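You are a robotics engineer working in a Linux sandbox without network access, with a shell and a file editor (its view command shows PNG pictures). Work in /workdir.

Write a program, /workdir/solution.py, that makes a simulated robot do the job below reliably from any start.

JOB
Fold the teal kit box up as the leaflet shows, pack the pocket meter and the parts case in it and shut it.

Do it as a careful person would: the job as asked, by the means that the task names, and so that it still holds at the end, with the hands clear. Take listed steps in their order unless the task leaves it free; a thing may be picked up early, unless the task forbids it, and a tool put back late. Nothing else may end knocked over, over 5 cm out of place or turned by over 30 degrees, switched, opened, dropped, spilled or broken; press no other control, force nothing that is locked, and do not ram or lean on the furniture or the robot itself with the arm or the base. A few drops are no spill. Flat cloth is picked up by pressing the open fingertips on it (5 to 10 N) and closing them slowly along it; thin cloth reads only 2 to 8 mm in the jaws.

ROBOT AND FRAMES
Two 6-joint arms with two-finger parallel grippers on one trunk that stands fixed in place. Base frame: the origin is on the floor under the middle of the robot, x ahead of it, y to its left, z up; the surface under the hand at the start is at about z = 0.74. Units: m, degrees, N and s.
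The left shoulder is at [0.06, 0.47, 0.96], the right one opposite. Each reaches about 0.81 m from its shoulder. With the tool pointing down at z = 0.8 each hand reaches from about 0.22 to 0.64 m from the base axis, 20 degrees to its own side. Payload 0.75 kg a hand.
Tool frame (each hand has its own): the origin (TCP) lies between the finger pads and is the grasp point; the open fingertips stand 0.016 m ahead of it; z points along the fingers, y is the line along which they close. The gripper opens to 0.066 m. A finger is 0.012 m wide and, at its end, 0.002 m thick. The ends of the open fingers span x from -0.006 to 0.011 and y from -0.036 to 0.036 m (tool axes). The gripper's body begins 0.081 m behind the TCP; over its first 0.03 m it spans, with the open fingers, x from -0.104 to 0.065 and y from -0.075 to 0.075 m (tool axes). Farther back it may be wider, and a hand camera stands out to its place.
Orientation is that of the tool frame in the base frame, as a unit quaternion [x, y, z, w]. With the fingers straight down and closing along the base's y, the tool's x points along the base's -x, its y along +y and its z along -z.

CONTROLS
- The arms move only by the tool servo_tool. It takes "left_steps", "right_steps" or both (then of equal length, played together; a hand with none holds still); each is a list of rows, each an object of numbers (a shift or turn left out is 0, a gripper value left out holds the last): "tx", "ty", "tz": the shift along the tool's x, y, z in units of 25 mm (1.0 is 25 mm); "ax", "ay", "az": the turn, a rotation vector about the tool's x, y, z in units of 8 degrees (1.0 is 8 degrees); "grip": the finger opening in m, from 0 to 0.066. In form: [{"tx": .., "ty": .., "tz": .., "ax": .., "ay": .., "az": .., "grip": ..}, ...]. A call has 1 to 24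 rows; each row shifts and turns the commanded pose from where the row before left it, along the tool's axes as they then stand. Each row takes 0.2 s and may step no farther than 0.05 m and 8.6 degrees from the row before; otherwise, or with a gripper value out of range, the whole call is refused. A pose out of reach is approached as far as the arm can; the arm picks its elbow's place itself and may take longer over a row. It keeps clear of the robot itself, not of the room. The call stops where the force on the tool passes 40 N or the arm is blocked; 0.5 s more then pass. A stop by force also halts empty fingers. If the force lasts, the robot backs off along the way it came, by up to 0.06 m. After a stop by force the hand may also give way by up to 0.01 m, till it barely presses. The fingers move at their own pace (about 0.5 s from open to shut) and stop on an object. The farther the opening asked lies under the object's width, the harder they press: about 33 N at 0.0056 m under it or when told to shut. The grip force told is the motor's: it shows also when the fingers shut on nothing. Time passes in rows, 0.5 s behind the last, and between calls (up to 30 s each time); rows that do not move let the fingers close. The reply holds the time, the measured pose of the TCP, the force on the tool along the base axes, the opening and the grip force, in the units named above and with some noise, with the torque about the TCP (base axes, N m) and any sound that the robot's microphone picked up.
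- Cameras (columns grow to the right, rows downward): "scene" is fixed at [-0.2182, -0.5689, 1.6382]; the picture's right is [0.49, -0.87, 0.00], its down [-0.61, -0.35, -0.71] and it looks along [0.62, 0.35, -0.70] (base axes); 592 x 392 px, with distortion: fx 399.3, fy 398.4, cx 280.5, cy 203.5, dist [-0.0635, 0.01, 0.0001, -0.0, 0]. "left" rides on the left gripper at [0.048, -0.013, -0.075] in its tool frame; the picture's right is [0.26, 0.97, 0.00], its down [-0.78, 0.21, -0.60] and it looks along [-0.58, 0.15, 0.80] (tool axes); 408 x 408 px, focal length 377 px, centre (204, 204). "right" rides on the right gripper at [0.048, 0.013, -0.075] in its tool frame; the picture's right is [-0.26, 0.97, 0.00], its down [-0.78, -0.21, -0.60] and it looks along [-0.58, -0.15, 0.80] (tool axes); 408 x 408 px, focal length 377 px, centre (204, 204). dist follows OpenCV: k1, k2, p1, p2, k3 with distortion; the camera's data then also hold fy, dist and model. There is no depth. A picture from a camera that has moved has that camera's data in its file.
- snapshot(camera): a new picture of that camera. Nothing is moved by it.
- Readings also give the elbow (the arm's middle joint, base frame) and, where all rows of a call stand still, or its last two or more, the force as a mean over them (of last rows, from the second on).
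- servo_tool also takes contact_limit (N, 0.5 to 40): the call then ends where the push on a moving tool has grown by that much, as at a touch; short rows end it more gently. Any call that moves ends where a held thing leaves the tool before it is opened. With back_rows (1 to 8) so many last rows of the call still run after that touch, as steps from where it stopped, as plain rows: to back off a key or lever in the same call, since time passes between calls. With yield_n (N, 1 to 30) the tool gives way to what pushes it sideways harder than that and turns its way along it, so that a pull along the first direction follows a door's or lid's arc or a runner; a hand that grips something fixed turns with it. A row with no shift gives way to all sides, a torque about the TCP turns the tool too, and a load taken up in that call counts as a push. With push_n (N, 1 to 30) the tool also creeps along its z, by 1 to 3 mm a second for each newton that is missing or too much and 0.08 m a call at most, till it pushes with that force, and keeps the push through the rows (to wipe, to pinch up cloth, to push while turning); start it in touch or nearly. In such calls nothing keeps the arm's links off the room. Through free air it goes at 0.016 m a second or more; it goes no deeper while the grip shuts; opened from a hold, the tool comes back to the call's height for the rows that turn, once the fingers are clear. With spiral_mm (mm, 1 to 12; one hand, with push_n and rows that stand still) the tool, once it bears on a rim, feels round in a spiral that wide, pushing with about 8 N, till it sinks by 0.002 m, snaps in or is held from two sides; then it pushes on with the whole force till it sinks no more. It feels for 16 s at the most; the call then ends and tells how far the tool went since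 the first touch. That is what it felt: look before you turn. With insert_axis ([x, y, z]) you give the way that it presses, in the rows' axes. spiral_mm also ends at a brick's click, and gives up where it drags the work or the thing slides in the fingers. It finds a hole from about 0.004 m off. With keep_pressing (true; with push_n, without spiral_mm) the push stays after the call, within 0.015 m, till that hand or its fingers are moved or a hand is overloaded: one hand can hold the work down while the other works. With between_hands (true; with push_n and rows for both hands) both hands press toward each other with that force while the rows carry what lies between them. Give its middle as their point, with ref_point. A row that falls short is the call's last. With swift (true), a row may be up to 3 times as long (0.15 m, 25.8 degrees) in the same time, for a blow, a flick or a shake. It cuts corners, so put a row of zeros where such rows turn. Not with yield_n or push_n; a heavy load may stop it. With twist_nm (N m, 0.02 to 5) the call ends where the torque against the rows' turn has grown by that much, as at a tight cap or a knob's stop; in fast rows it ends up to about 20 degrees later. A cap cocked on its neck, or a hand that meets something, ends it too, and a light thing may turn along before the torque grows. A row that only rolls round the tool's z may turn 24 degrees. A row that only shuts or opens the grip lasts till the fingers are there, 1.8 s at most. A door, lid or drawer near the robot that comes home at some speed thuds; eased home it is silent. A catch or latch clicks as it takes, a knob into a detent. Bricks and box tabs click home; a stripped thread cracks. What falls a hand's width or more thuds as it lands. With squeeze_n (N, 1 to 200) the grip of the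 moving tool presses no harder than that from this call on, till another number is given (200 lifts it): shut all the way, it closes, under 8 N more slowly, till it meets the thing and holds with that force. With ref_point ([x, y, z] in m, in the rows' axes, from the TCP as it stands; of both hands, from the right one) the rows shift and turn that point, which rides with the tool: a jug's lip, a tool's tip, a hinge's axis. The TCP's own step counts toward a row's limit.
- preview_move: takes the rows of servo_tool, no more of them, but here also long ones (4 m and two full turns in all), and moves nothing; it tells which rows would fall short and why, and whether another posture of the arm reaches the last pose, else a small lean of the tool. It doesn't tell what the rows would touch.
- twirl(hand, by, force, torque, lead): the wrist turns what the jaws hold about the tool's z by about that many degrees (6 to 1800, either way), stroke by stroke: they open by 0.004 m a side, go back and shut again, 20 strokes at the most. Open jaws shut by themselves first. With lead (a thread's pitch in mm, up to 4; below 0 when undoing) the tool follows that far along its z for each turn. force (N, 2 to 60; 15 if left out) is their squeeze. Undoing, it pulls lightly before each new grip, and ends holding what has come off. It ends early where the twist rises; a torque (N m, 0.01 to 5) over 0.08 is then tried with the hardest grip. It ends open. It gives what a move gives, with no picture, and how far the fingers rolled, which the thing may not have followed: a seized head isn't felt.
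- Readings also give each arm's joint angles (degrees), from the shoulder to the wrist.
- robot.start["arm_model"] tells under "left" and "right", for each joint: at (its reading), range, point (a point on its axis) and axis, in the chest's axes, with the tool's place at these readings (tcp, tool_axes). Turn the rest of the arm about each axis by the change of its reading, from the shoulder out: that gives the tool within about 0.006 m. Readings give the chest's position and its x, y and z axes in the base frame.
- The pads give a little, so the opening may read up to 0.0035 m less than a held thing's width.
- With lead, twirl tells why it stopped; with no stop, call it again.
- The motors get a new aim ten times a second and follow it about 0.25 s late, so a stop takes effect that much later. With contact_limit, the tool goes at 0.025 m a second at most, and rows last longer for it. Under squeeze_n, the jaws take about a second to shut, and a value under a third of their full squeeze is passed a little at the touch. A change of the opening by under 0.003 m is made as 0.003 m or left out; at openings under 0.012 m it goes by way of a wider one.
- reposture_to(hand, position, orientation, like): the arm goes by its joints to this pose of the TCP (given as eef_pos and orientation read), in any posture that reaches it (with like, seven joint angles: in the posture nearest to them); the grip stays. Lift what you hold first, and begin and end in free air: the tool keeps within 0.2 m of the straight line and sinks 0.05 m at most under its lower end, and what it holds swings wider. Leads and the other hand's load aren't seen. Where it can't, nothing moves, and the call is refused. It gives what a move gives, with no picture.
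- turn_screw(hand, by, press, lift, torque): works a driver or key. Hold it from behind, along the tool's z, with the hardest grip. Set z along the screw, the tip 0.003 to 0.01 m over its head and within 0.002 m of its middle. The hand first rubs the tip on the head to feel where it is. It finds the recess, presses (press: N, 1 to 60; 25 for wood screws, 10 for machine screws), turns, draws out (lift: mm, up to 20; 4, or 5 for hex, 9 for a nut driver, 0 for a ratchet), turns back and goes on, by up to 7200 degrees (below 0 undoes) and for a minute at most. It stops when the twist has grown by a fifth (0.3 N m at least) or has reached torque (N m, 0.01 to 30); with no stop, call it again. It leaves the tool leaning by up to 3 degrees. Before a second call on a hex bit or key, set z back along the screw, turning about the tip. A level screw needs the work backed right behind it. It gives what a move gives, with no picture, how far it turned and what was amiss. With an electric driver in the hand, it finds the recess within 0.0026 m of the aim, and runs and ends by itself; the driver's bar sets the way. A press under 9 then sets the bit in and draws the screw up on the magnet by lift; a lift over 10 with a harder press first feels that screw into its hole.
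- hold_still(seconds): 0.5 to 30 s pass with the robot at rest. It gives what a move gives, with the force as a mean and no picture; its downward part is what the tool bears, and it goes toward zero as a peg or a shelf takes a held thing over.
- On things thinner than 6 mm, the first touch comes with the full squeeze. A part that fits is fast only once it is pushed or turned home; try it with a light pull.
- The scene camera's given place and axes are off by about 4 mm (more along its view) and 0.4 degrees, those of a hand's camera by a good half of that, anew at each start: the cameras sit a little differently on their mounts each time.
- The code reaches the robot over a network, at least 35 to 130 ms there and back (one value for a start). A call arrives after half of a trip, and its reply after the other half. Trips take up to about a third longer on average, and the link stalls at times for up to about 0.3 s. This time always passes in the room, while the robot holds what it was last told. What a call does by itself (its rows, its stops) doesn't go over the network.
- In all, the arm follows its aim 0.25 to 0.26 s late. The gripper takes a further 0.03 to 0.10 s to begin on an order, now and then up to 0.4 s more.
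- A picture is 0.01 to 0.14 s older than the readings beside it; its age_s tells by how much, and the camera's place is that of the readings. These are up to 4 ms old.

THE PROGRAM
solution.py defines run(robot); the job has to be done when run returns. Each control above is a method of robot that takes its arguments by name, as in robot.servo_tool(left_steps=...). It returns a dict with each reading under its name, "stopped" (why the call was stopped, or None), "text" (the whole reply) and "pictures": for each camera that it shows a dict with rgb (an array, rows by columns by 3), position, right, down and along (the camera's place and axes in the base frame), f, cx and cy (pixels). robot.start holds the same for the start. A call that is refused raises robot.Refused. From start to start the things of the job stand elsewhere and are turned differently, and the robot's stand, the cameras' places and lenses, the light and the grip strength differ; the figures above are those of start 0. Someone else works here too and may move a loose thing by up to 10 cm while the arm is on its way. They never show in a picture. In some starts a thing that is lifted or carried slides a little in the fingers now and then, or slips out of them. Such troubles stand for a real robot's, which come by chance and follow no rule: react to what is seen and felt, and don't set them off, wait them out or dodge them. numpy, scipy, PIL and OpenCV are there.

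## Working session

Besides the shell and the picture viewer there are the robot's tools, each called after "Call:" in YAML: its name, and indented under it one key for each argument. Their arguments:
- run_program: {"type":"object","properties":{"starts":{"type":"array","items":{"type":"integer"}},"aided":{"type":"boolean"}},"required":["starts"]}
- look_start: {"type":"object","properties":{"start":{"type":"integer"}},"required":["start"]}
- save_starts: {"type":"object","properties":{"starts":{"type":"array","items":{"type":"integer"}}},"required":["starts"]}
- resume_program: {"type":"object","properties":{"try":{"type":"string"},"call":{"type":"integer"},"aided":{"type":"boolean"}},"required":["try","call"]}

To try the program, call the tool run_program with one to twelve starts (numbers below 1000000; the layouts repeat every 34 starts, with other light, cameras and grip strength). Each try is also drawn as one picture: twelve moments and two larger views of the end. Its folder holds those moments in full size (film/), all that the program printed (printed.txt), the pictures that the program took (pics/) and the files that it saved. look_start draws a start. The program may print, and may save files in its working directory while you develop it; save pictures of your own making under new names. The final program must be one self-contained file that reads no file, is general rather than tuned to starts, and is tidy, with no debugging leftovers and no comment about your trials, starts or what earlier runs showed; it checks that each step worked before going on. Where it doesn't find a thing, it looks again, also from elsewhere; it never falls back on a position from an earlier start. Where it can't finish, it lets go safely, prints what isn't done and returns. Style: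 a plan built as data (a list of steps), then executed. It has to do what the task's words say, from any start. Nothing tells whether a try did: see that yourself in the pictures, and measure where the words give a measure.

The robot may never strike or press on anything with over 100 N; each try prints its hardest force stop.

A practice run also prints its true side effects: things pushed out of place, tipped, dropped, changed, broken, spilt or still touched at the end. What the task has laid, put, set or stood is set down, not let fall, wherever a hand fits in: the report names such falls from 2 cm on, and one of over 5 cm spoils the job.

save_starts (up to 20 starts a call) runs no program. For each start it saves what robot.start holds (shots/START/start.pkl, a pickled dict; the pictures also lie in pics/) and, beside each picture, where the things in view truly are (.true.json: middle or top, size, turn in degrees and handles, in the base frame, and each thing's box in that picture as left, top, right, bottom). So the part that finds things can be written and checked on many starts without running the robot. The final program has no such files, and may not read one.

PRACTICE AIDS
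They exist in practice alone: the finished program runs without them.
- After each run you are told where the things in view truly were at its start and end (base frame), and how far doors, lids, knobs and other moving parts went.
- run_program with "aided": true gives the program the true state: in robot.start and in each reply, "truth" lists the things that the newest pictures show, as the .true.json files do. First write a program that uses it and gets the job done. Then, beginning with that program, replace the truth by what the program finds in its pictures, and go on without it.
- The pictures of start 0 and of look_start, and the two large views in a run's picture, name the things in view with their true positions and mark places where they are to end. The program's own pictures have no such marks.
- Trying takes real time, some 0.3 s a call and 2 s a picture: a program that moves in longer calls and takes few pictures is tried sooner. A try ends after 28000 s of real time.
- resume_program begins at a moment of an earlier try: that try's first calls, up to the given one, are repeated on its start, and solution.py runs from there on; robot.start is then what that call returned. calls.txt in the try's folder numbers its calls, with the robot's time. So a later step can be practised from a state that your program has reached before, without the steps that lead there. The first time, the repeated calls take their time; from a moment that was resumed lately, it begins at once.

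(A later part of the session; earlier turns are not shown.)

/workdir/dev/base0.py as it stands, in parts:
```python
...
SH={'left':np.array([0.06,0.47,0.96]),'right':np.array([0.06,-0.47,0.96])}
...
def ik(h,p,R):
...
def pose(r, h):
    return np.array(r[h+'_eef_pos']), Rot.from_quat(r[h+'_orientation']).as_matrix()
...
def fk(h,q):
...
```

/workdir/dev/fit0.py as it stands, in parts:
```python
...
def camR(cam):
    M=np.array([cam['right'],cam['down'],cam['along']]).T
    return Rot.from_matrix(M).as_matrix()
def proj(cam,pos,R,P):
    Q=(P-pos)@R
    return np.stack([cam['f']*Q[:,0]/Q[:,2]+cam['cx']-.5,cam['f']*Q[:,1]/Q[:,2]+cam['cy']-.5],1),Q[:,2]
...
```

Call:
run_program:
  starts: [0,7,12]
  aided: true

```text
start 0: the program ran to its end; ended at 168 s after 113 calls; force stops 2, the hardest at 40 N; side effects: none; picture: runs/005_start0/film.png
truly, at the start (base frame, m): teal kit box middle [0.414, -0.004, 0.742], turned 169.0 degrees; pocket meter middle [0.435, 0.295, 0.748], turned 27.0 degrees; teal kit box inside top [0.413, -0.005, 0.743], turned 169.0 degrees; parts case middle [0.573, -0.283, 0.748], turned -154.0 degrees; teal kit box right front ear middle [0.326, 0.128, 0.742], turned to 0.0 degrees (shut 90.0, open 0.0); teal kit box wall top middle [0.44, 0.133, 0.742], turned to 0.0 degrees (shut 90.0, open 0.0); teal kit box inner wall middle [0.445, 0.16, 0.742], turned to 0.0 degrees (shut 90.0, open 0.0); teal kit box front wall middle [0.434, 0.106, 0.742], turned to 0.0 degrees (shut 90.0, open 0.0); teal kit box right side middle [0.304, 0.017, 0.742], turned to -0.0 degrees (shut 90.0, open 0.0); teal kit box left front ear middle [0.544, 0.086, 0.742], turned to 0.0 degrees (shut 90.0, open 0.0); teal kit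 box right back ear middle [0.284, -0.092, 0.742], turned to -0.0 degrees (shut 90.0, open 0.0); teal kit box left side middle [0.523, -0.025, 0.742], turned to -0.0 degrees (shut 90.0, open 0.0); parts holder middle [0.58, -0.86, 0.75], turned -90.0 degrees; teal kit box back wall middle [0.393, -0.113, 0.742], turned to -0.1 degrees (shut 90.0, open 0.0); orange pulley middle [0.351, 0.475, 0.762], turned 180.0 degrees; box leaflet middle [0.68, 0.042, 0.873], turned -101.0 degrees
truly, at the end (base frame, m): teal kit box middle [0.414, -0.004, 0.742], turned 169.0 degrees; pocket meter middle [0.435, 0.295, 0.748], turned 27.0 degrees; teal kit box inside top [0.413, -0.005, 0.743], turned 169.0 degrees; parts case middle [0.573, -0.283, 0.748], turned -154.0 degrees; teal kit box lid flap middle [0.354, -0.317, 0.741], turned to -0.0 degrees (shut 90.0, open 0.0); teal kit box back wall middle [0.393, -0.113, 0.742], turned to -0.1 degrees (shut 90.0, open 0.0); teal kit box right side middle [0.304, 0.017, 0.742], turned to -0.0 degrees (shut 90.0, open 0.0); teal kit box left lid wing middle [0.471, -0.239, 0.741], turned to 0.0 degrees (shut 90.0, open 0.0); teal kit box right back ear middle [0.284, -0.092, 0.742], turned to -0.0 degrees (shut 90.0, open 0.0); teal kit box lid middle [0.373, -0.217, 0.741], turned to 0.1 degrees (shut 90.0, open 0.0); teal kit box left side middle [0.523, -0.025, 0.742], turned to -0.0 degrees (shut 90.0, open 0.0); teal kit box front wall middle [0.434, 0.106, 0.742], turned to 0.0 degrees (shut 90.0, open 0.0); teal kit box left back ear middle [0.502, -0.133, 0.742], turned to -0.0 degrees (shut 90.0, open 0.0); teal kit box right front ear middle [0.326, 0.128, 0.742], turned to 0.0 degrees (shut 90.0, open 0.0); teal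 kit box right lid wing middle [0.273, -0.201, 0.741], turned to 0.0 degrees (shut 90.0, open 0.0); teal kit box left front ear middle [0.544, 0.086, 0.742], turned to 0.0 degrees (shut 90.0, open 0.0)
truly, parts that move: teal kit box right front ear turns from 90 (shut) to 0 (open) degrees: 0 at the start, 0 to 0 on the way, 0 at the end; teal kit box wall top turns from 90 (shut) to 0 (open) degrees: 0 at the start, 0 to 0 on the way, 0 at the end; teal kit box inner wall turns from 90 (shut) to 0 (open) degrees: 0 at the start, 0 to 0 on the way, 0 at the end; teal kit box front wall turns from 90 (shut) to 0 (open) degrees: 0 at the start, 0 to 0 on the way, 0 at the end; teal kit box right side turns from 90 (shut) to 0 (open) degrees: -0 at the start, -0 to -0 on the way, -0 at the end; teal kit box left front ear turns from 90 (shut) to 0 (open) degrees: 0 at the start, 0 to 0 on the way, 0 at the end; teal kit box right back ear turns from 90 (shut) to 0 (open) degrees: -0 at the start, -0 to -0 on the way, -0 at the end; teal kit box left side turns from 90 (shut) to 0 (open) degrees: -0 at the start, -0 to -0 on the way, -0 at the end
#0  left t=1.6 tip [0.3218 0.2978 0.9561] err [-0.2 -0.9 -8.1] [0.9 1.4 0.2] F [11.3, -7.1, 2.0] w 0.0659 []
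#0  right t=3.8 tip [ 0.323  -0.2999  0.9561] err [ 1.1 -1.2 -8.1] [-1.   1.7 -0.2] F [12.4, 6.7, 1.7] w 0.0659 []
STOPPED stopped in row 13 (right hand): the force on the tool passed its limit at 40 N (the readings are from after the stop) (hand on the other arm); the commanded pose is now the measured one
STOPPED stopped in row 4 (left hand): the force on the tool passed its limit at 40 N (the readings are from after the stop); the commanded pose is now the measured one

start 7: the program ran to its end; ended at 171 s after 113 calls; force stops 1, the hardest at 40 N; side effects: none; picture: runs/005_start7/film.png
truly, at the start (base frame, m): teal kit box middle [0.389, 0.043, 0.741], turned -160.0 degrees; pocket meter middle [0.345, 0.347, 0.748], turned 38.0 degrees; teal kit box inside top [0.39, 0.042, 0.743], turned -160.0 degrees; parts case middle [0.527, -0.348, 0.748], turned 2.0 degrees; teal kit box inner wall middle [0.333, 0.2, 0.741], turned to 0.0 degrees (shut 90.0, open 0.0); teal kit box wall top middle [0.342, 0.174, 0.741], turned to -0.0 degrees (shut 90.0, open 0.0); teal kit box right back ear middle [0.323, -0.098, 0.741], turned to 0.0 degrees (shut 90.0, open 0.0); teal kit box front wall middle [0.351, 0.148, 0.741], turned to -0.0 degrees (shut 90.0, open 0.0); teal kit box right lid wing middle [0.37, -0.198, 0.741], turned to 0.0 degrees (shut 90.0, open 0.0); teal kit box left front ear middle [0.455, 0.187, 0.741], turned to -0.0 degrees (shut 90.0, open 0.0); teal kit box back wall middle [0.427, -0.061, 0.741], turned to -0.0 degrees (shut 90.0, open 0.0); teal kit box lid middle [0.464, -0.161, 0.741], turned to 0.0 degrees (shut 90.0, open 0.0); teal kit box right front ear middle [0.247, 0.111, 0.741], turned to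 -0.0 degrees (shut 90.0, open 0.0); teal kit box right side middle [0.285, 0.006, 0.741], turned to 0.0 degrees (shut 90.0, open 0.0); teal kit box left side middle [0.494, 0.081, 0.741], turned to 0.0 degrees (shut 90.0, open 0.0); teal kit box lid flap middle [0.498, -0.256, 0.741], turned to 0.0 degrees (shut 90.0, open 0.0)
truly, at the end (base frame, m): teal kit box middle [0.389, 0.043, 0.741], turned -160.0 degrees; pocket meter middle [0.345, 0.347, 0.748], turned 38.0 degrees; teal kit box inside top [0.39, 0.042, 0.743], turned -160.0 degrees; parts case middle [0.527, -0.348, 0.748], turned 2.0 degrees; teal kit box back wall middle [0.427, -0.061, 0.741], turned to -0.0 degrees (shut 90.0, open 0.0); teal kit box right back ear middle [0.323, -0.098, 0.741], turned to 0.0 degrees (shut 90.0, open 0.0); teal kit box lid flap middle [0.498, -0.256, 0.741], turned to 0.0 degrees (shut 90.0, open 0.0); teal kit box right side middle [0.285, 0.006, 0.741], turned to 0.0 degrees (shut 90.0, open 0.0); teal kit box right lid wing middle [0.37, -0.198, 0.741], turned to 0.0 degrees (shut 90.0, open 0.0); teal kit box lid middle [0.464, -0.161, 0.741], turned to 0.0 degrees (shut 90.0, open 0.0); teal kit box left back ear middle [0.532, -0.023, 0.741], turned to 0.0 degrees (shut 90.0, open 0.0); teal kit box left side middle [0.494, 0.081, 0.741], turned to 0.0 degrees (shut 90.0, open 0.0); teal kit box front wall middle [0.351, 0.148, 0.741], turned to -0.0 degrees (shut 90.0, open 0.0); teal kit box left lid wing middle [0.56, -0.129, 0.741], turned to 0.0 degrees (shut 90.0, open 0.0); teal kit box right front ear middle [0.247, 0.111, 0.741], turned to -0.0 degrees (shut 90.0, open 0.0); teal kit box wall top middle [0.342, 0.174, 0.741], turned to -0.0 degrees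 (shut 90.0, open 0.0)
truly, parts that move: teal kit box inner wall turns from 90 (shut) to 0 (open) degrees: 0 at the start, 0 to 0 on the way, 0 at the end; teal kit box wall top turns from 90 (shut) to 0 (open) degrees: -0 at the start, -0 to -0 on the way, -0 at the end; teal kit box right back ear turns from 90 (shut) to 0 (open) degrees: 0 at the start, 0 to 0 on the way, 0 at the end; teal kit box front wall turns from 90 (shut) to 0 (open) degrees: -0 at the start, -0 to -0 on the way, -0 at the end; teal kit box right lid wing turns from 90 (shut) to 0 (open) degrees: 0 at the start, 0 to 0 on the way, 0 at the end; teal kit box left front ear turns from 90 (shut) to 0 (open) degrees: -0 at the start, -0 to -0 on the way, -0 at the end; teal kit box back wall turns from 90 (shut) to 0 (open) degrees: -0 at the start, -0 to -0 on the way, -0 at the end; teal kit box lid turns from 90 (shut) to 0 (open) degrees: 0 at the start, 0 to 0 on the way, 0 at the end
#0  left t=1.3 tip [0.3216 0.2983 0.9567] err [-0.3 -0.5 -7.5] [1.1 1.5 0.2] F [9.1, -7.2, 1.9] w 0.0659 []
#0  right t=2.8 tip [ 0.3215 -0.298   0.9559] err [-0.4  0.7 -8.3] [-0.8  1.5 -0.2] F [10.5, 7.3, 1.4] w 0.0659 []
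STOPPED stopped in row 5 (left hand): the force on the tool passed its limit at 40 N (the readings are from after the stop); the commanded pose is now the measured one

start 12: the program ran to its end; ended at 172 s after 112 calls; force stops 2, the hardest at 40 N; side effects: none; picture: runs/005_start12/film.png
truly, at the start (base frame, m): teal kit box middle [0.454, 0.021, 0.741], turned -170.0 degrees; pocket meter middle [0.392, 0.313, 0.748], turned 97.0 degrees; teal kit box inside top [0.454, 0.02, 0.743], turned -170.0 degrees; parts case middle [0.502, -0.398, 0.748], turned -163.0 degrees; teal kit box right back ear middle [0.365, -0.108, 0.741], turned to 0.0 degrees (shut 90.0, open 0.0); teal kit box right lid wing middle [0.394, -0.214, 0.741], turned to 0.0 degrees (shut 90.0, open 0.0); teal kit box right side middle [0.345, 0.001, 0.741], turned to 0.0 degrees (shut 90.0, open 0.0); teal kit box inner wall middle [0.424, 0.185, 0.741], turned to 0.0 degrees (shut 90.0, open 0.0); teal kit box wall top middle [0.429, 0.158, 0.741], turned to -0.0 degrees (shut 90.0, open 0.0); teal kit box front wall middle [0.434, 0.131, 0.741], turned to -0.0 degrees (shut 90.0, open 0.0); teal kit box right front ear middle [0.325, 0.112, 0.741], turned to -0.0 degrees (shut 90.0, open 0.0); teal kit box back wall middle [0.474, -0.088, 0.741], turned to -0.0 degrees (shut 90.0, open 0.0); teal kit box lid middle [0.493, -0.193, 0.741], turned to 0.0 degrees (shut 90.0, open 0.0); teal kit box left front ear middle [0.543, 0.152, 0.741], turned to -0.0 degrees (shut 90.0, open 0.0); teal kit box lid flap middle [0.511, -0.292, 0.741], turned to 0.0 degrees (shut 90.0, open 0.0); teal kit box left back ear middle [0.583, -0.068, 0.741], turned to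 0.0 degrees (shut 90.0, open 0.0)
truly, at the end (base frame, m): teal kit box middle [0.454, 0.021, 0.741], turned -170.0 degrees; pocket meter middle [0.392, 0.313, 0.748], turned 97.0 degrees; teal kit box inside top [0.454, 0.02, 0.743], turned -170.0 degrees; parts case middle [0.502, -0.398, 0.748], turned -163.0 degrees; teal kit box lid flap middle [0.511, -0.292, 0.741], turned to 0.0 degrees (shut 90.0, open 0.0); teal kit box right lid wing middle [0.394, -0.214, 0.741], turned to 0.0 degrees (shut 90.0, open 0.0); teal kit box right side middle [0.345, 0.001, 0.741], turned to 0.0 degrees (shut 90.0, open 0.0); teal kit box front wall middle [0.434, 0.131, 0.741], turned to -0.0 degrees (shut 90.0, open 0.0); teal kit box lid middle [0.493, -0.193, 0.741], turned to 0.0 degrees (shut 90.0, open 0.0); teal kit box right front ear middle [0.325, 0.112, 0.741], turned to -0.0 degrees (shut 90.0, open 0.0); teal kit box back wall middle [0.474, -0.088, 0.741], turned to -0.0 degrees (shut 90.0, open 0.0); teal kit box wall top middle [0.429, 0.158, 0.741], turned to -0.0 degrees (shut 90.0, open 0.0); teal kit box right back ear middle [0.365, -0.108, 0.741], turned to 0.0 degrees (shut 90.0, open 0.0); teal kit box left side middle [0.563, 0.041, 0.741], turned to 0.0 degrees (shut 90.0, open 0.0); teal kit box inner wall middle [0.424, 0.185, 0.741], turned to 0.0 degrees (shut 90.0, open 0.0); teal kit box left front ear middle [0.543, 0.152, 0.741], turned to -0.0 degrees (shut 90.0, open 0.0)
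truly, parts that move: teal kit box right back ear turns from 90 (shut) to 0 (open) degrees: 0 at the start, 0 to 0 on the way, 0 at the end; teal kit box right lid wing turns from 90 (shut) to 0 (open) degrees: 0 at the start, 0 to 0 on the way, 0 at the end; teal kit box right side turns from 90 (shut) to 0 (open) degrees: 0 at the start, 0 to 0 on the way, 0 at the end; teal kit box inner wall turns from 90 (shut) to 0 (open) degrees: 0 at the start, 0 to 0 on the way, 0 at the end; teal kit box wall top turns from 90 (shut) to 0 (open) degrees: -0 at the start, -0 to -0 on the way, -0 at the end; teal kit box front wall turns from 90 (shut) to 0 (open) degrees: -0 at the start, -0 to -0 on the way, -0 at the end; teal kit box right front ear turns from 90 (shut) to 0 (open) degrees: -0 at the start, -0 to -0 on the way, -0 at the end; teal kit box back wall turns from 90 (shut) to 0 (open) degrees: -0 at the start, -0 to -0 on the way, -0 at the end
#0  left t=1.6 tip [0.322  0.2971 0.9569] err [ 0.  -1.7 -7.3] [1.  1.3 0.2] F [11.8, -8.3, 3.7] w 0.066 []
#0  right t=3.4 tip [ 0.3219 -0.2977  0.9554] err [ 0.   1.  -8.8] [-1.   1.7 -0.1] F [11.6, 8.1, 1.9] w 0.066 []
STOPPED stopped in row 13 (right hand): the force on the tool passed its limit at 40 N (the readings are from after the stop) (hand on the other arm); the commanded pose is now the measured one
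STOPPED stopped in row 4 (right hand): the force on the tool passed its limit at 40 N (the readings are from after the stop) (hand on the other arm); the commanded pose is now the measured one
```

```bash
ls -la --time-style=full-iso /workdir/runs/00[5-7]*/log.pkl
```

```text
-rw-r--r-- 1 agent agent 14294081 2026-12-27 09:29:33.549213238 +0000 /workdir/runs/005_start0/log.pkl
-rw-r--r-- 1 agent agent 14286921 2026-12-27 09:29:40.121212943 +0000 /workdir/runs/005_start12/log.pkl
-rw-r--r-- 1 agent agent 14289416 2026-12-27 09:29:37.949213040 +0000 /workdir/runs/005_start7/log.pkl
```

```bash
cd /workdir; cat > dev/an4.py <<'EOF'
exec(open('/workdir/dev/base0.py').read())
I=[0,1,3,4,5,6]
W,H=300,220
img=np.full((H*6,W*6,3),255,'u1')
for si,s in enumerate((0,7,12)):
    log=pickle.load(open(f'runs/005_start{s}/log.pkl','rb'))
    D={h:[] for h in SH}
    prev={h:None for h in SH}
    ok={h:True for h in SH}
    for e in log:
        if e['kind'] not in('servo','repost'): continue
        for h in SH:
            q=np.array(e['r'][h+'_joint angles']); qc=ik(h,*e['cmd'][h])
            if e['kind']=='servo' and h in e['arg'][0]:
                if e['r']['stopped']: ok[h]=False
                if ok[h] and qc is not None: 
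                    _,_,ax,pts=fk(h,q); p=np.array(e['r'][h+'_eef_pos'])
                    tau=np.cross(ax,p-pts)@e['r'][h+'_contact_force']+ax@e['r'][h+'_torque']
                    D[h].append(np.r_[(qc-prev[h])[I],(qc-q)[I],q[I],tau,np.linalg.norm((p-SH[h])[:2])])
            prev[h]=q
    for hi,h in enumerate(SH):
        A=np.array(D[h]); out=[]
        for j in range(6):
            dq,er,tau=A[:,j],A[:,6+j],A[:,18+j]
            m=abs(dq)>2.5
            X=np.c_[np.ones(m.sum()),np.sign(dq[m])]
            co=np.linalg.lstsq(X,er[m],rcond=None)[0]
            k=np.polyfit(er,tau,1)
            out.append('%5.2f+-%4.2f(%4.2f) k%5.2f'%(co[0],co[1],np.std(X@co-er[m]),k[0]))
            for x,y,r in zip(dq,er,A[:,24]):
                cv2.circle(img,(int(j*W+W/2+np.clip(x,-9,9)*15),int((si*2+hi)*H+H/2-y*45)),2,(int(np.clip((0.65-r)*700,0,255)),0,int(np.clip((r-0.3)*700,0,255))),-1)
            cv2.line(img,(j*W,(si*2+hi)*H+H//2),(j*W+W-10,(si*2+hi)*H+H//2),(0,0,0));cv2.line(img,(j*W+W//2,(si*2+hi)*H),(j*W+W//2,(si*2+hi)*H+H-10),(0,0,0))
        print(s,h[0],len(A),' | '.join(out))
cv2.imwrite('view/a.png',img)
EOF
python3 dev/an4.py
```

```text
0 l 72  7.70+-16.70(14.42) k 0.02 | -5.27+-11.10(12.00) k-0.01 |  7.33+-18.14(18.14) k 0.04 | -10.70+-16.12(13.52) k 0.00 | -7.50+-11.99(15.47) k-0.05 | -67.17+-67.30(75.19) k 0.00
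0 r 60  2.05+-0.95(1.94) k-0.04 | -3.76+-1.52(1.79) k-0.08 |  4.64+-2.72(4.39) k-0.11 | -4.19+-2.04(3.93) k-0.01 | -3.61+-0.93(3.00) k 0.09 |  2.18+-1.32(2.64) k 0.00
7 l 48  7.81+-12.72(11.35) k-0.01 | -5.21+-13.16(11.37) k-0.02 |  6.80+-21.07(18.05) k 0.02 | -7.94+-13.19(14.22) k 0.00 | -6.84+-11.24(13.47) k-0.02 | -76.19+-76.36(86.58) k-0.00
7 r 46  1.76+-0.73(2.05) k-0.05 | -3.31+-1.59(1.90) k-0.09 |  4.12+-2.80(4.90) k-0.10 | -2.95+-1.53(3.51) k-0.00 | -3.17+-0.65(3.38) k 0.10 |  1.39+-0.82(2.13) k-0.00
12 l 67  6.51+-14.99(13.27) k 0.01 | -4.61+-11.58(11.76) k-0.01 |  6.58+-18.81(18.22) k 0.04 | -10.81+-16.14(13.59) k 0.00 | -6.27+-10.87(13.55) k-0.03 | -69.40+-69.54(75.48) k 0.00
12 r 60  2.08+-0.90(1.94) k-0.04 | -3.80+-1.58(1.78) k-0.12 |  4.72+-2.67(4.49) k-0.10 | -4.21+-2.02(3.92) k-0.01 | -3.57+-0.88(3.09) k 0.08 |  2.28+-1.29(2.63) k 0.00
```

View /workdir/view/a.png

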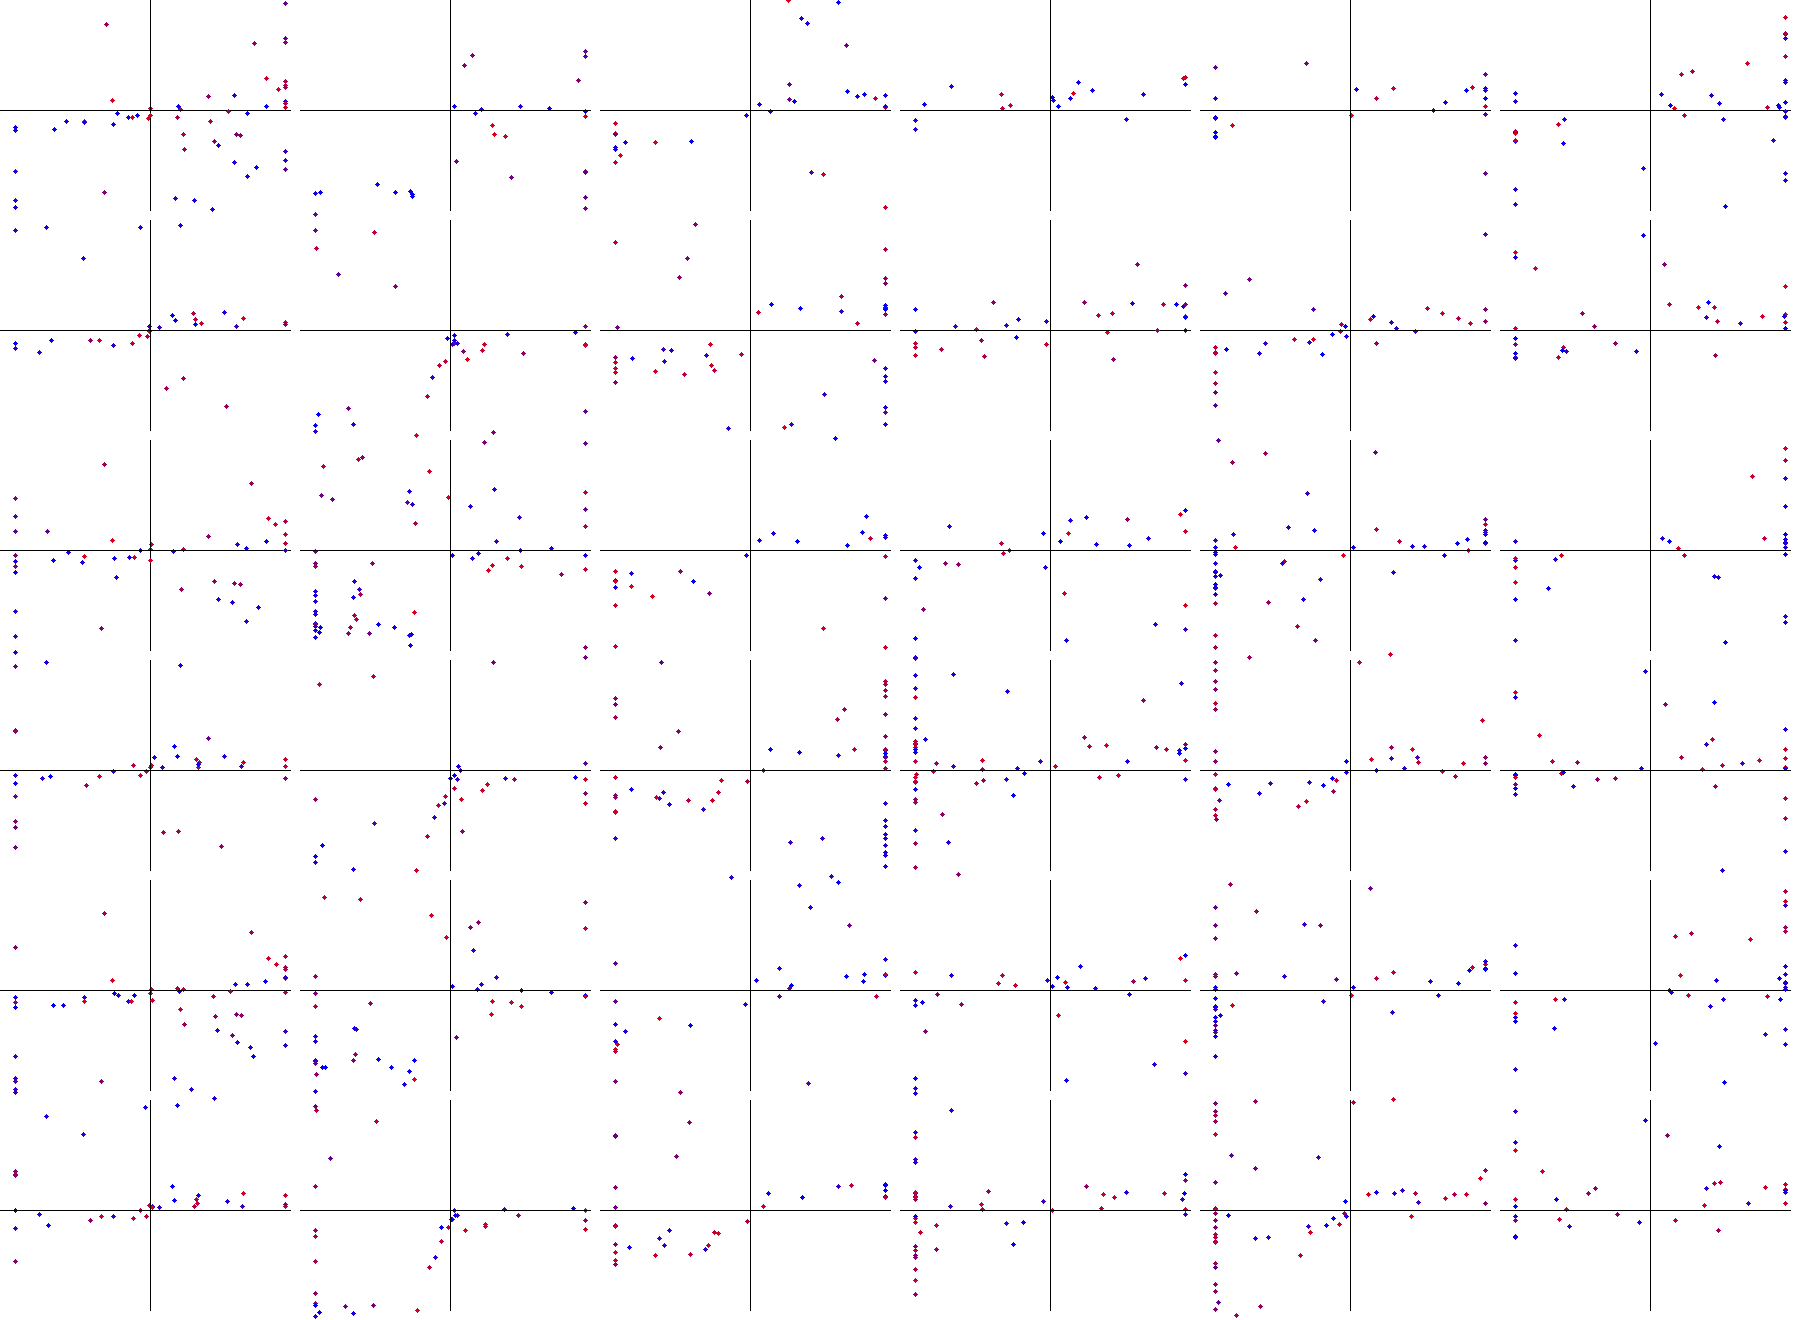

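```bash
cd /workdir; cat > dev/an5.py <<'EOF'
exec(open('/workdir/dev/base0.py').read())
I=[0,1,3,4,5,6]
log=pickle.load(open(f'runs/005_start7/log.pkl','rb'))
n=0
for e in log:
    if e['kind'] not in('servo','repost'): continue
    s=''
    for h in SH:
        q=np.array(e['r'][h+'_joint angles']); qc=ik(h,*e['cmd'][h])
        s+=' '.join('%6.1f'%v for v in q[I])+' |'+' '.join('%5.1f'%v for v in (qc-q)[I])+' || '
    extra=[l for l in e['r']['text'].split('\n') if not l.startswith(('left_','right_','chest','t:')) and 'joints allow' not in l]
    print(s,extra); n+=1
    if n>26: break
EOF
python3 dev/an5.py
```

```text
  33.3  -11.5  120.1   -0.1   63.3    0.3 | -0.1  -1.8   0.4   0.1  -0.5  -0.3 ||   51.0   12.4   83.8    0.2   84.5   50.9 |  0.1  -0.2   0.1  -0.1  -0.0   0.0 ||  []
  33.2  -11.6  120.4   -0.1   63.2    0.1 | -0.0  -1.7   0.1   0.1  -0.4  -0.1 ||   33.2  -11.7  120.4    0.1   62.9    0.2 | -0.0  -1.6   0.1  -0.1  -0.1  -0.2 ||  []
  27.8    6.3  130.2  -10.4   35.2   25.7 | -0.0  -0.1   0.3  -0.6  -0.5   1.0 ||   33.2  -11.8  120.6    0.1   62.9    0.2 | -0.0  -1.5  -0.1  -0.1  -0.1  -0.2 ||  []
  27.7    6.4  130.3  -10.7   34.9   26.0 |  0.1  -0.2   0.2  -0.3  -0.2   0.7 ||   57.4   39.7   73.0  -11.2   49.0   17.2 |  0.1  -0.2  -0.9  -0.3  -0.1   0.1 ||  []
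  27.1    5.9  137.3  -19.0   26.4   34.9 | -0.0  -2.1   0.7  -0.4  -0.8   0.3 ||   57.2   36.6   79.5   -7.7   46.4   20.7 | -0.0  -2.9   0.4  -0.2  -0.8   0.7 ||  []
  25.9    7.6  129.9  -18.9   31.3   25.0 | -0.2  -0.2  -0.5  -0.4   0.1   0.2 ||   57.2   37.3   76.1  -15.4   50.8   25.4 |  0.1  -0.4  -0.7  -0.0   0.2   0.1 ||  []
  33.5    6.9  132.9  -19.7   38.9   34.6 |  0.2  -1.9   0.2   0.4   0.2  -0.1 ||   56.0   37.3   74.5  -10.7   50.1   18.7 |  0.1  -0.8  -0.5  -0.1  -0.2   0.2 ||  []
  24.5    0.0  139.3   -6.5   28.1   15.4 | -0.5  -1.7   0.1   0.9  -0.1  -1.1 ||   59.1   37.3   74.6  -15.3   57.3   20.5 |  0.2  -1.5  -0.2  -0.3  -0.1   0.3 ||  []
  30.9    6.7  127.7   -3.5   40.5   26.3 |  0.0   0.0  -0.7   0.1   0.2   0.2 ||   62.3   37.6   75.5  -24.1   48.0   29.7 |  0.1  -0.6  -0.0  -0.1  -0.4   0.4 ||  []
  30.9    6.8  127.5   -3.4   40.6   26.3 |  0.0  -0.1  -0.5   0.0   0.1   0.2 ||   26.9   13.8  115.0  -10.3   51.6  -40.7 | -0.1  -2.1   0.3  -0.2   0.0  -0.1 ||  []
  51.6   39.9   72.1    7.5   48.5  -82.2 |  0.1  -0.4  -0.5   0.4  -0.0  -0.4 ||   26.8   13.6  115.2  -10.3   51.7  -40.8 | -0.0  -1.9   0.1  -0.2  -0.1  -0.0 ||  []
  51.6   42.9   65.0    8.4   48.2  -80.3 |  0.0  -0.4  -0.8   0.4  -0.1   0.0 ||   19.8   14.3  113.0   -2.1   54.2  -53.9 | -0.2  -0.0  -0.9   0.4   0.3  -0.5 ||  []
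  53.8   40.6   75.2    5.0   49.5  -77.9 |  0.0  -2.8  -0.2   0.1   0.4  -0.1 ||   25.8   15.0  107.6   -8.6   58.4  -47.9 |  0.1  -0.2  -0.6   0.1   0.3   0.2 ||  []
  49.6   43.8   69.7   12.9   41.8  -91.8 | -0.2  -0.3  -1.0   0.8   0.1  -0.7 ||   23.4   15.0  113.2  -11.3   53.4  -44.7 | -0.0  -1.1   0.3  -0.2  -0.3   0.6 ||  []
  49.6   38.1   77.5    9.9   44.9  -84.4 |  0.1  -3.0   0.3  -0.1   0.2   0.2 ||   23.4   10.8  121.8   -6.3   47.9  -45.3 |  0.3  -2.2   0.4   0.2  -0.5   0.0 ||  []
  48.7   42.1   64.5    7.2   57.8  -90.2 | -0.2  -0.2  -1.2  -0.0   0.6  -0.1 ||   24.2   14.7  116.5   -7.1   45.5  -50.0 |  0.0  -0.2  -0.5   0.2  -0.3  -0.4 ||  []
  27.8    9.0  126.2    0.0   38.0   57.3 | -0.3  -2.0   0.3   0.5   0.1   0.1 ||   24.2   14.9  116.2   -7.1   45.5  -50.0 |  0.0  -0.4  -0.2   0.2  -0.3  -0.4 ||  []
  26.2    8.2  127.4    0.7   38.2   62.2 | -0.6  -1.9   0.4   0.6   0.1  -0.6 ||   24.2   14.9  116.2   -7.1   45.5  -50.0 |  0.0  -0.4  -0.2   0.2  -0.3  -0.4 ||  []
  26.1    8.1  127.6    0.7   38.2   62.3 | -0.5  -1.8   0.2   0.6   0.1  -0.7 ||   48.6   39.4   79.9   24.1   35.6   17.2 |  0.2  -0.7  -0.2   0.2  -1.0   0.5 ||  []
  27.7    6.1  134.7    2.4   28.6   56.4 | -0.0  -1.7   0.4   0.7  -0.6  -0.9 ||   48.6   40.8   78.2   27.3   33.4   20.7 |  0.1  -0.7  -0.2   0.6  -0.7   0.0 ||  []
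  21.5    3.0  131.6    2.9   42.5   57.5 | -0.2  -1.7  -0.7   0.2   0.3   0.2 ||   48.1   43.4   76.4   27.6   40.8   11.4 | -0.1  -0.5  -0.7   0.1   0.1  -0.2 ||  []
  27.2    7.7  131.5   -7.1   25.9   73.4 |  0.1  -0.0  -0.1  -0.2  -0.3   0.2 ||   44.9   43.4   70.8   22.9   47.0   18.5 | -0.1  -2.2  -0.6   0.2  -0.0   0.2 ||  []
  25.0    8.0  131.9   -1.9   32.3   64.0 | -0.2  -0.1   0.2   0.1  -0.1  -0.2 ||   47.8   37.9   85.5   30.2   36.7   12.7 |  0.2  -2.8   0.2   0.5  -0.4  -0.1 ||  []
  20.8   10.0  121.7    4.4   45.8   57.9 | -0.3  -0.1  -0.8   0.3   0.4  -0.2 ||   53.9   40.7   75.7   13.9   37.9   32.6 |  0.2  -0.3  -1.0  -0.2   0.2   0.3 ||  []
  20.7   10.1  121.4    4.7   46.0   57.7 | -0.2  -0.2  -0.5  -0.0   0.2  -0.0 ||   28.8    6.1  132.7   12.3   36.9  -80.0 | -0.3  -1.9   0.4  -0.1  -0.2  -0.4 ||  []
  47.7   17.1  111.8   16.1   33.5  175.6 | 18.1  13.1 -22.7 -29.9   3.5 -258.2 ||   28.6    5.9  133.0   12.2   36.8  -80.2 | -0.1  -1.7   0.1   0.0  -0.1  -0.2 ||  ['left hand out of reach, approached as far as the arm can: row 16 (row 16: joint 6 at its end (1 is at the shoulder); short by 0.016 m and 7.0 degrees)']
  47.7   17.1  112.0   17.2   32.5  175.5 | 21.1  17.9 -31.8 -34.8  10.6 -240.0 ||   28.6    5.8  133.0   12.2   36.8  -80.2 | -0.1  -1.6   0.1   0.0  -0.1  -0.2 ||  ['left hand out of reach, approached as far as the arm can: row 1 (row 1: joint 6 at its end (1 is at the shoulder); short by 0.013 m and 6.0 degrees)']
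```

```bash
cd /workdir; cat > dev/an4.py <<'EOF'
exec(open('/workdir/dev/base0.py').read())
I=[0,1,3,4,5,6]
for si,s in enumerate((0,7,12)):
    log=pickle.load(open(f'runs/005_start{s}/log.pkl','rb'))
    D={h:[] for h in SH}
    prev={h:None for h in SH}
    ok={h:True for h in SH}
    for e in log:
        if e['kind'] not in('servo','repost'): continue
        for h in SH:
            q=np.array(e['r'][h+'_joint angles']); qc=ik(h,*e['cmd'][h])
            if e['kind']=='servo' and h in e['arg'][0]:
                if e['r']['stopped'] or h+' hand out of reach' in e['r']['text']: ok[h]=False
                if ok[h] and qc is not None: 
                    _,_,ax,pts=fk(h,q); p=np.array(e['r'][h+'_eef_pos'])
                    tau=np.cross(ax,p-pts)@e['r'][h+'_contact_force']+ax@e['r'][h+'_torque']
                    r=lambda a,b:np.cross(a-b,[0,0,-1])@ax[1]
                    g2=0.9*r(pts[2],pts[1])*0.6+1.0*r((pts[2]+pts[3])/2,pts[1])+1.0*r(pts[3]*.6+p*.4,pts[1])
                    g4=1.0*r((pts[2]+pts[3])/2,pts[2])+1.0*r(pts[3]*.6+p*.4,pts[2])
                    g6=np.cross(p-pts[3],[0,0,-1])@ax[4]
                    g5=np.cross(p-pts[3],[0,0,-1])@ax[3]
                    D[h].append(np.r_[(qc-prev[h])[I],(qc-q)[I],0,g2,g4,g5,g6,0,tau])
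            prev[h]=q
    for hi,h in enumerate(SH):
        A=np.array(D[h]); out=[]
        for j in range(6):
            dq,er,g,tau=A[:,j],A[:,6+j],A[:,12+j],A[:,18+j]
            m=abs(dq)>(3 if j==1 else 1.5)
            sg=np.sign(dq)
            X=np.c_[sg,g,sg*abs(g)][m]
            co=np.linalg.lstsq(X,er[m],rcond=None)[0]
            k=np.linalg.lstsq(np.c_[er,g+1e-9],tau,rcond=None)[0]
            out.append('%5.2f %5.2f %5.2f(%4.2f) k%5.2f'%(*co,np.std(X@co-er[m]),k[0]))
        print(s,h[0],len(A),' | '.join(out))
print(A[:,12:18].mean(0),A[:,12:18].std(0))
EOF
python3 dev/an4.py
```

```text
0 l 19  0.21  0.00  0.00(0.12) k-1.33 |  0.59 -1.59  0.66(0.14) k-0.12 |  0.57 -0.81 -0.16(0.15) k-7.95 |  0.12 -12.06  3.84(0.27) k-0.17 |  0.28 -0.30  0.80(0.23) k-0.40 |  0.24  0.00  0.00(0.29) k 0.00
0 r 60  1.78  0.00  0.00(2.14) k-0.04 |  3.50 -4.32 -1.92(1.82) k-0.03 | -6.01 13.33 23.30(4.08) k-0.16 |  5.55 37.86 -86.32(4.23) k-0.01 |  2.60 -68.87 -46.02(3.38) k 0.09 |  1.94  0.00  0.00(2.67) k 0.00
7 l 19  0.20  0.00  0.00(0.14) k-0.97 |  0.45 -1.59  0.83(0.10) k-0.24 |  0.62 -0.75 -0.30(0.21) k-5.80 |  0.16 -12.04  8.62(0.28) k-0.25 |  0.35 -0.23 -2.28(0.24) k 1.16 |  0.26  0.00  0.00(0.39) k 0.07
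7 r 46  1.23  0.00  0.00(2.16) k-0.05 |  3.32 -3.82 -1.73(1.89) k-0.07 | -7.06 11.72 26.08(4.34) k-0.14 |  3.53 48.97 -45.23(3.49) k-0.00 |  3.09 -61.69 -70.75(3.43) k 0.11 |  0.99  0.00  0.00(2.11) k-0.00
12 l 19  0.18  0.00  0.00(0.10) k-0.73 |  0.51 -1.57  0.78(0.17) k 0.13 |  0.51 -1.00  0.33(0.22) k-6.55 |  0.13 -14.02  0.35(0.24) k-0.20 |  0.34 -0.31  0.81(0.22) k 1.02 |  0.25  0.00  0.00(0.29) k 0.00
12 r 60  1.76  0.00  0.00(2.15) k-0.04 |  3.71 -4.32 -2.13(1.82) k-0.09 | -6.29 13.50 24.10(4.17) k-0.14 |  5.56 39.14 -85.99(4.20) k-0.01 |  2.67 -70.06 -48.09(3.42) k 0.09 |  1.91  0.00  0.00(2.70) k 0.00
[ 0.      0.8065  0.3841 -0.0087  0.0302  0.    ] [0.     0.2053 0.0494 0.028  0.0289 0.    ]
```

```bash
cd /workdir; cat > dev/an6.py <<'EOF'
exec(open('/workdir/dev/fit0.py').read().split("if __name__")[0])
log=pickle.load(open('runs/004_start0/log.pkl','rb'))
ents=[e for e in log if e['kind']=='snap']
outs=[]
def plane(e,hand,val,kind,gam=1):
    cam=e['r']['pictures'][e['arg']];p,R=pose(e['read'],hand)
    a,z=np.meshgrid(np.arange(-0.05,0.05,0.00025),np.arange(-0.09,0.03,0.00025)) if hand==e['arg'] else np.meshgrid(np.arange(-0.12,0.09,0.0005),np.arange(-0.21,0.03,0.0005))
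    P=np.stack([a,a*0+val,z] if kind=='y' else [a*0+val,a,z],-1)@R.T+p
    uv,_=proj(cam,np.array(cam['position']),camR(cam),P.reshape(-1,3));uv=uv.reshape(*a.shape,2).astype('f4')
    o=cv2.remap(cam['rgb'][...,::-1],uv[...,0],uv[...,1],cv2.INTER_CUBIC); o=(255*(o/255)**0.55).astype('u1')
    s=4 if hand==e['arg'] else 2
    for x in range(0,o.shape[1],10*s): o[::4,x]=(0,0,255)
    for y in range(0,o.shape[0],10*s): o[y,::4]=(0,0,255)
    cv2.circle(o,(int(np.argmin(abs(a[0]))),int(np.argmin(abs(z[:,0])))),4,(255,0,0),-1)
    return o
outs=[plane(ents[0],'left',0.033,'y'),plane(ents[0],'left',-0.033,'y'),plane(ents[8],'right',-0.033,'y'),plane(ents[8],'right',0.033,'y')]
o2=[plane(ents[15],'left',0,'x'),plane(ents[17],'left',0,'x'),plane(ents[19],'left',0,'y'),plane(ents[21],'left',0,'y')]
A=np.hstack(outs);B=np.hstack(o2);A=np.pad(A,((0,0),(0,B.shape[1]-A.shape[1]),(0,0)))
cv2.imwrite('view/a.png',np.vstack([A,B]))
EOF
python3 dev/an6.py
```

```text
(no output)
```

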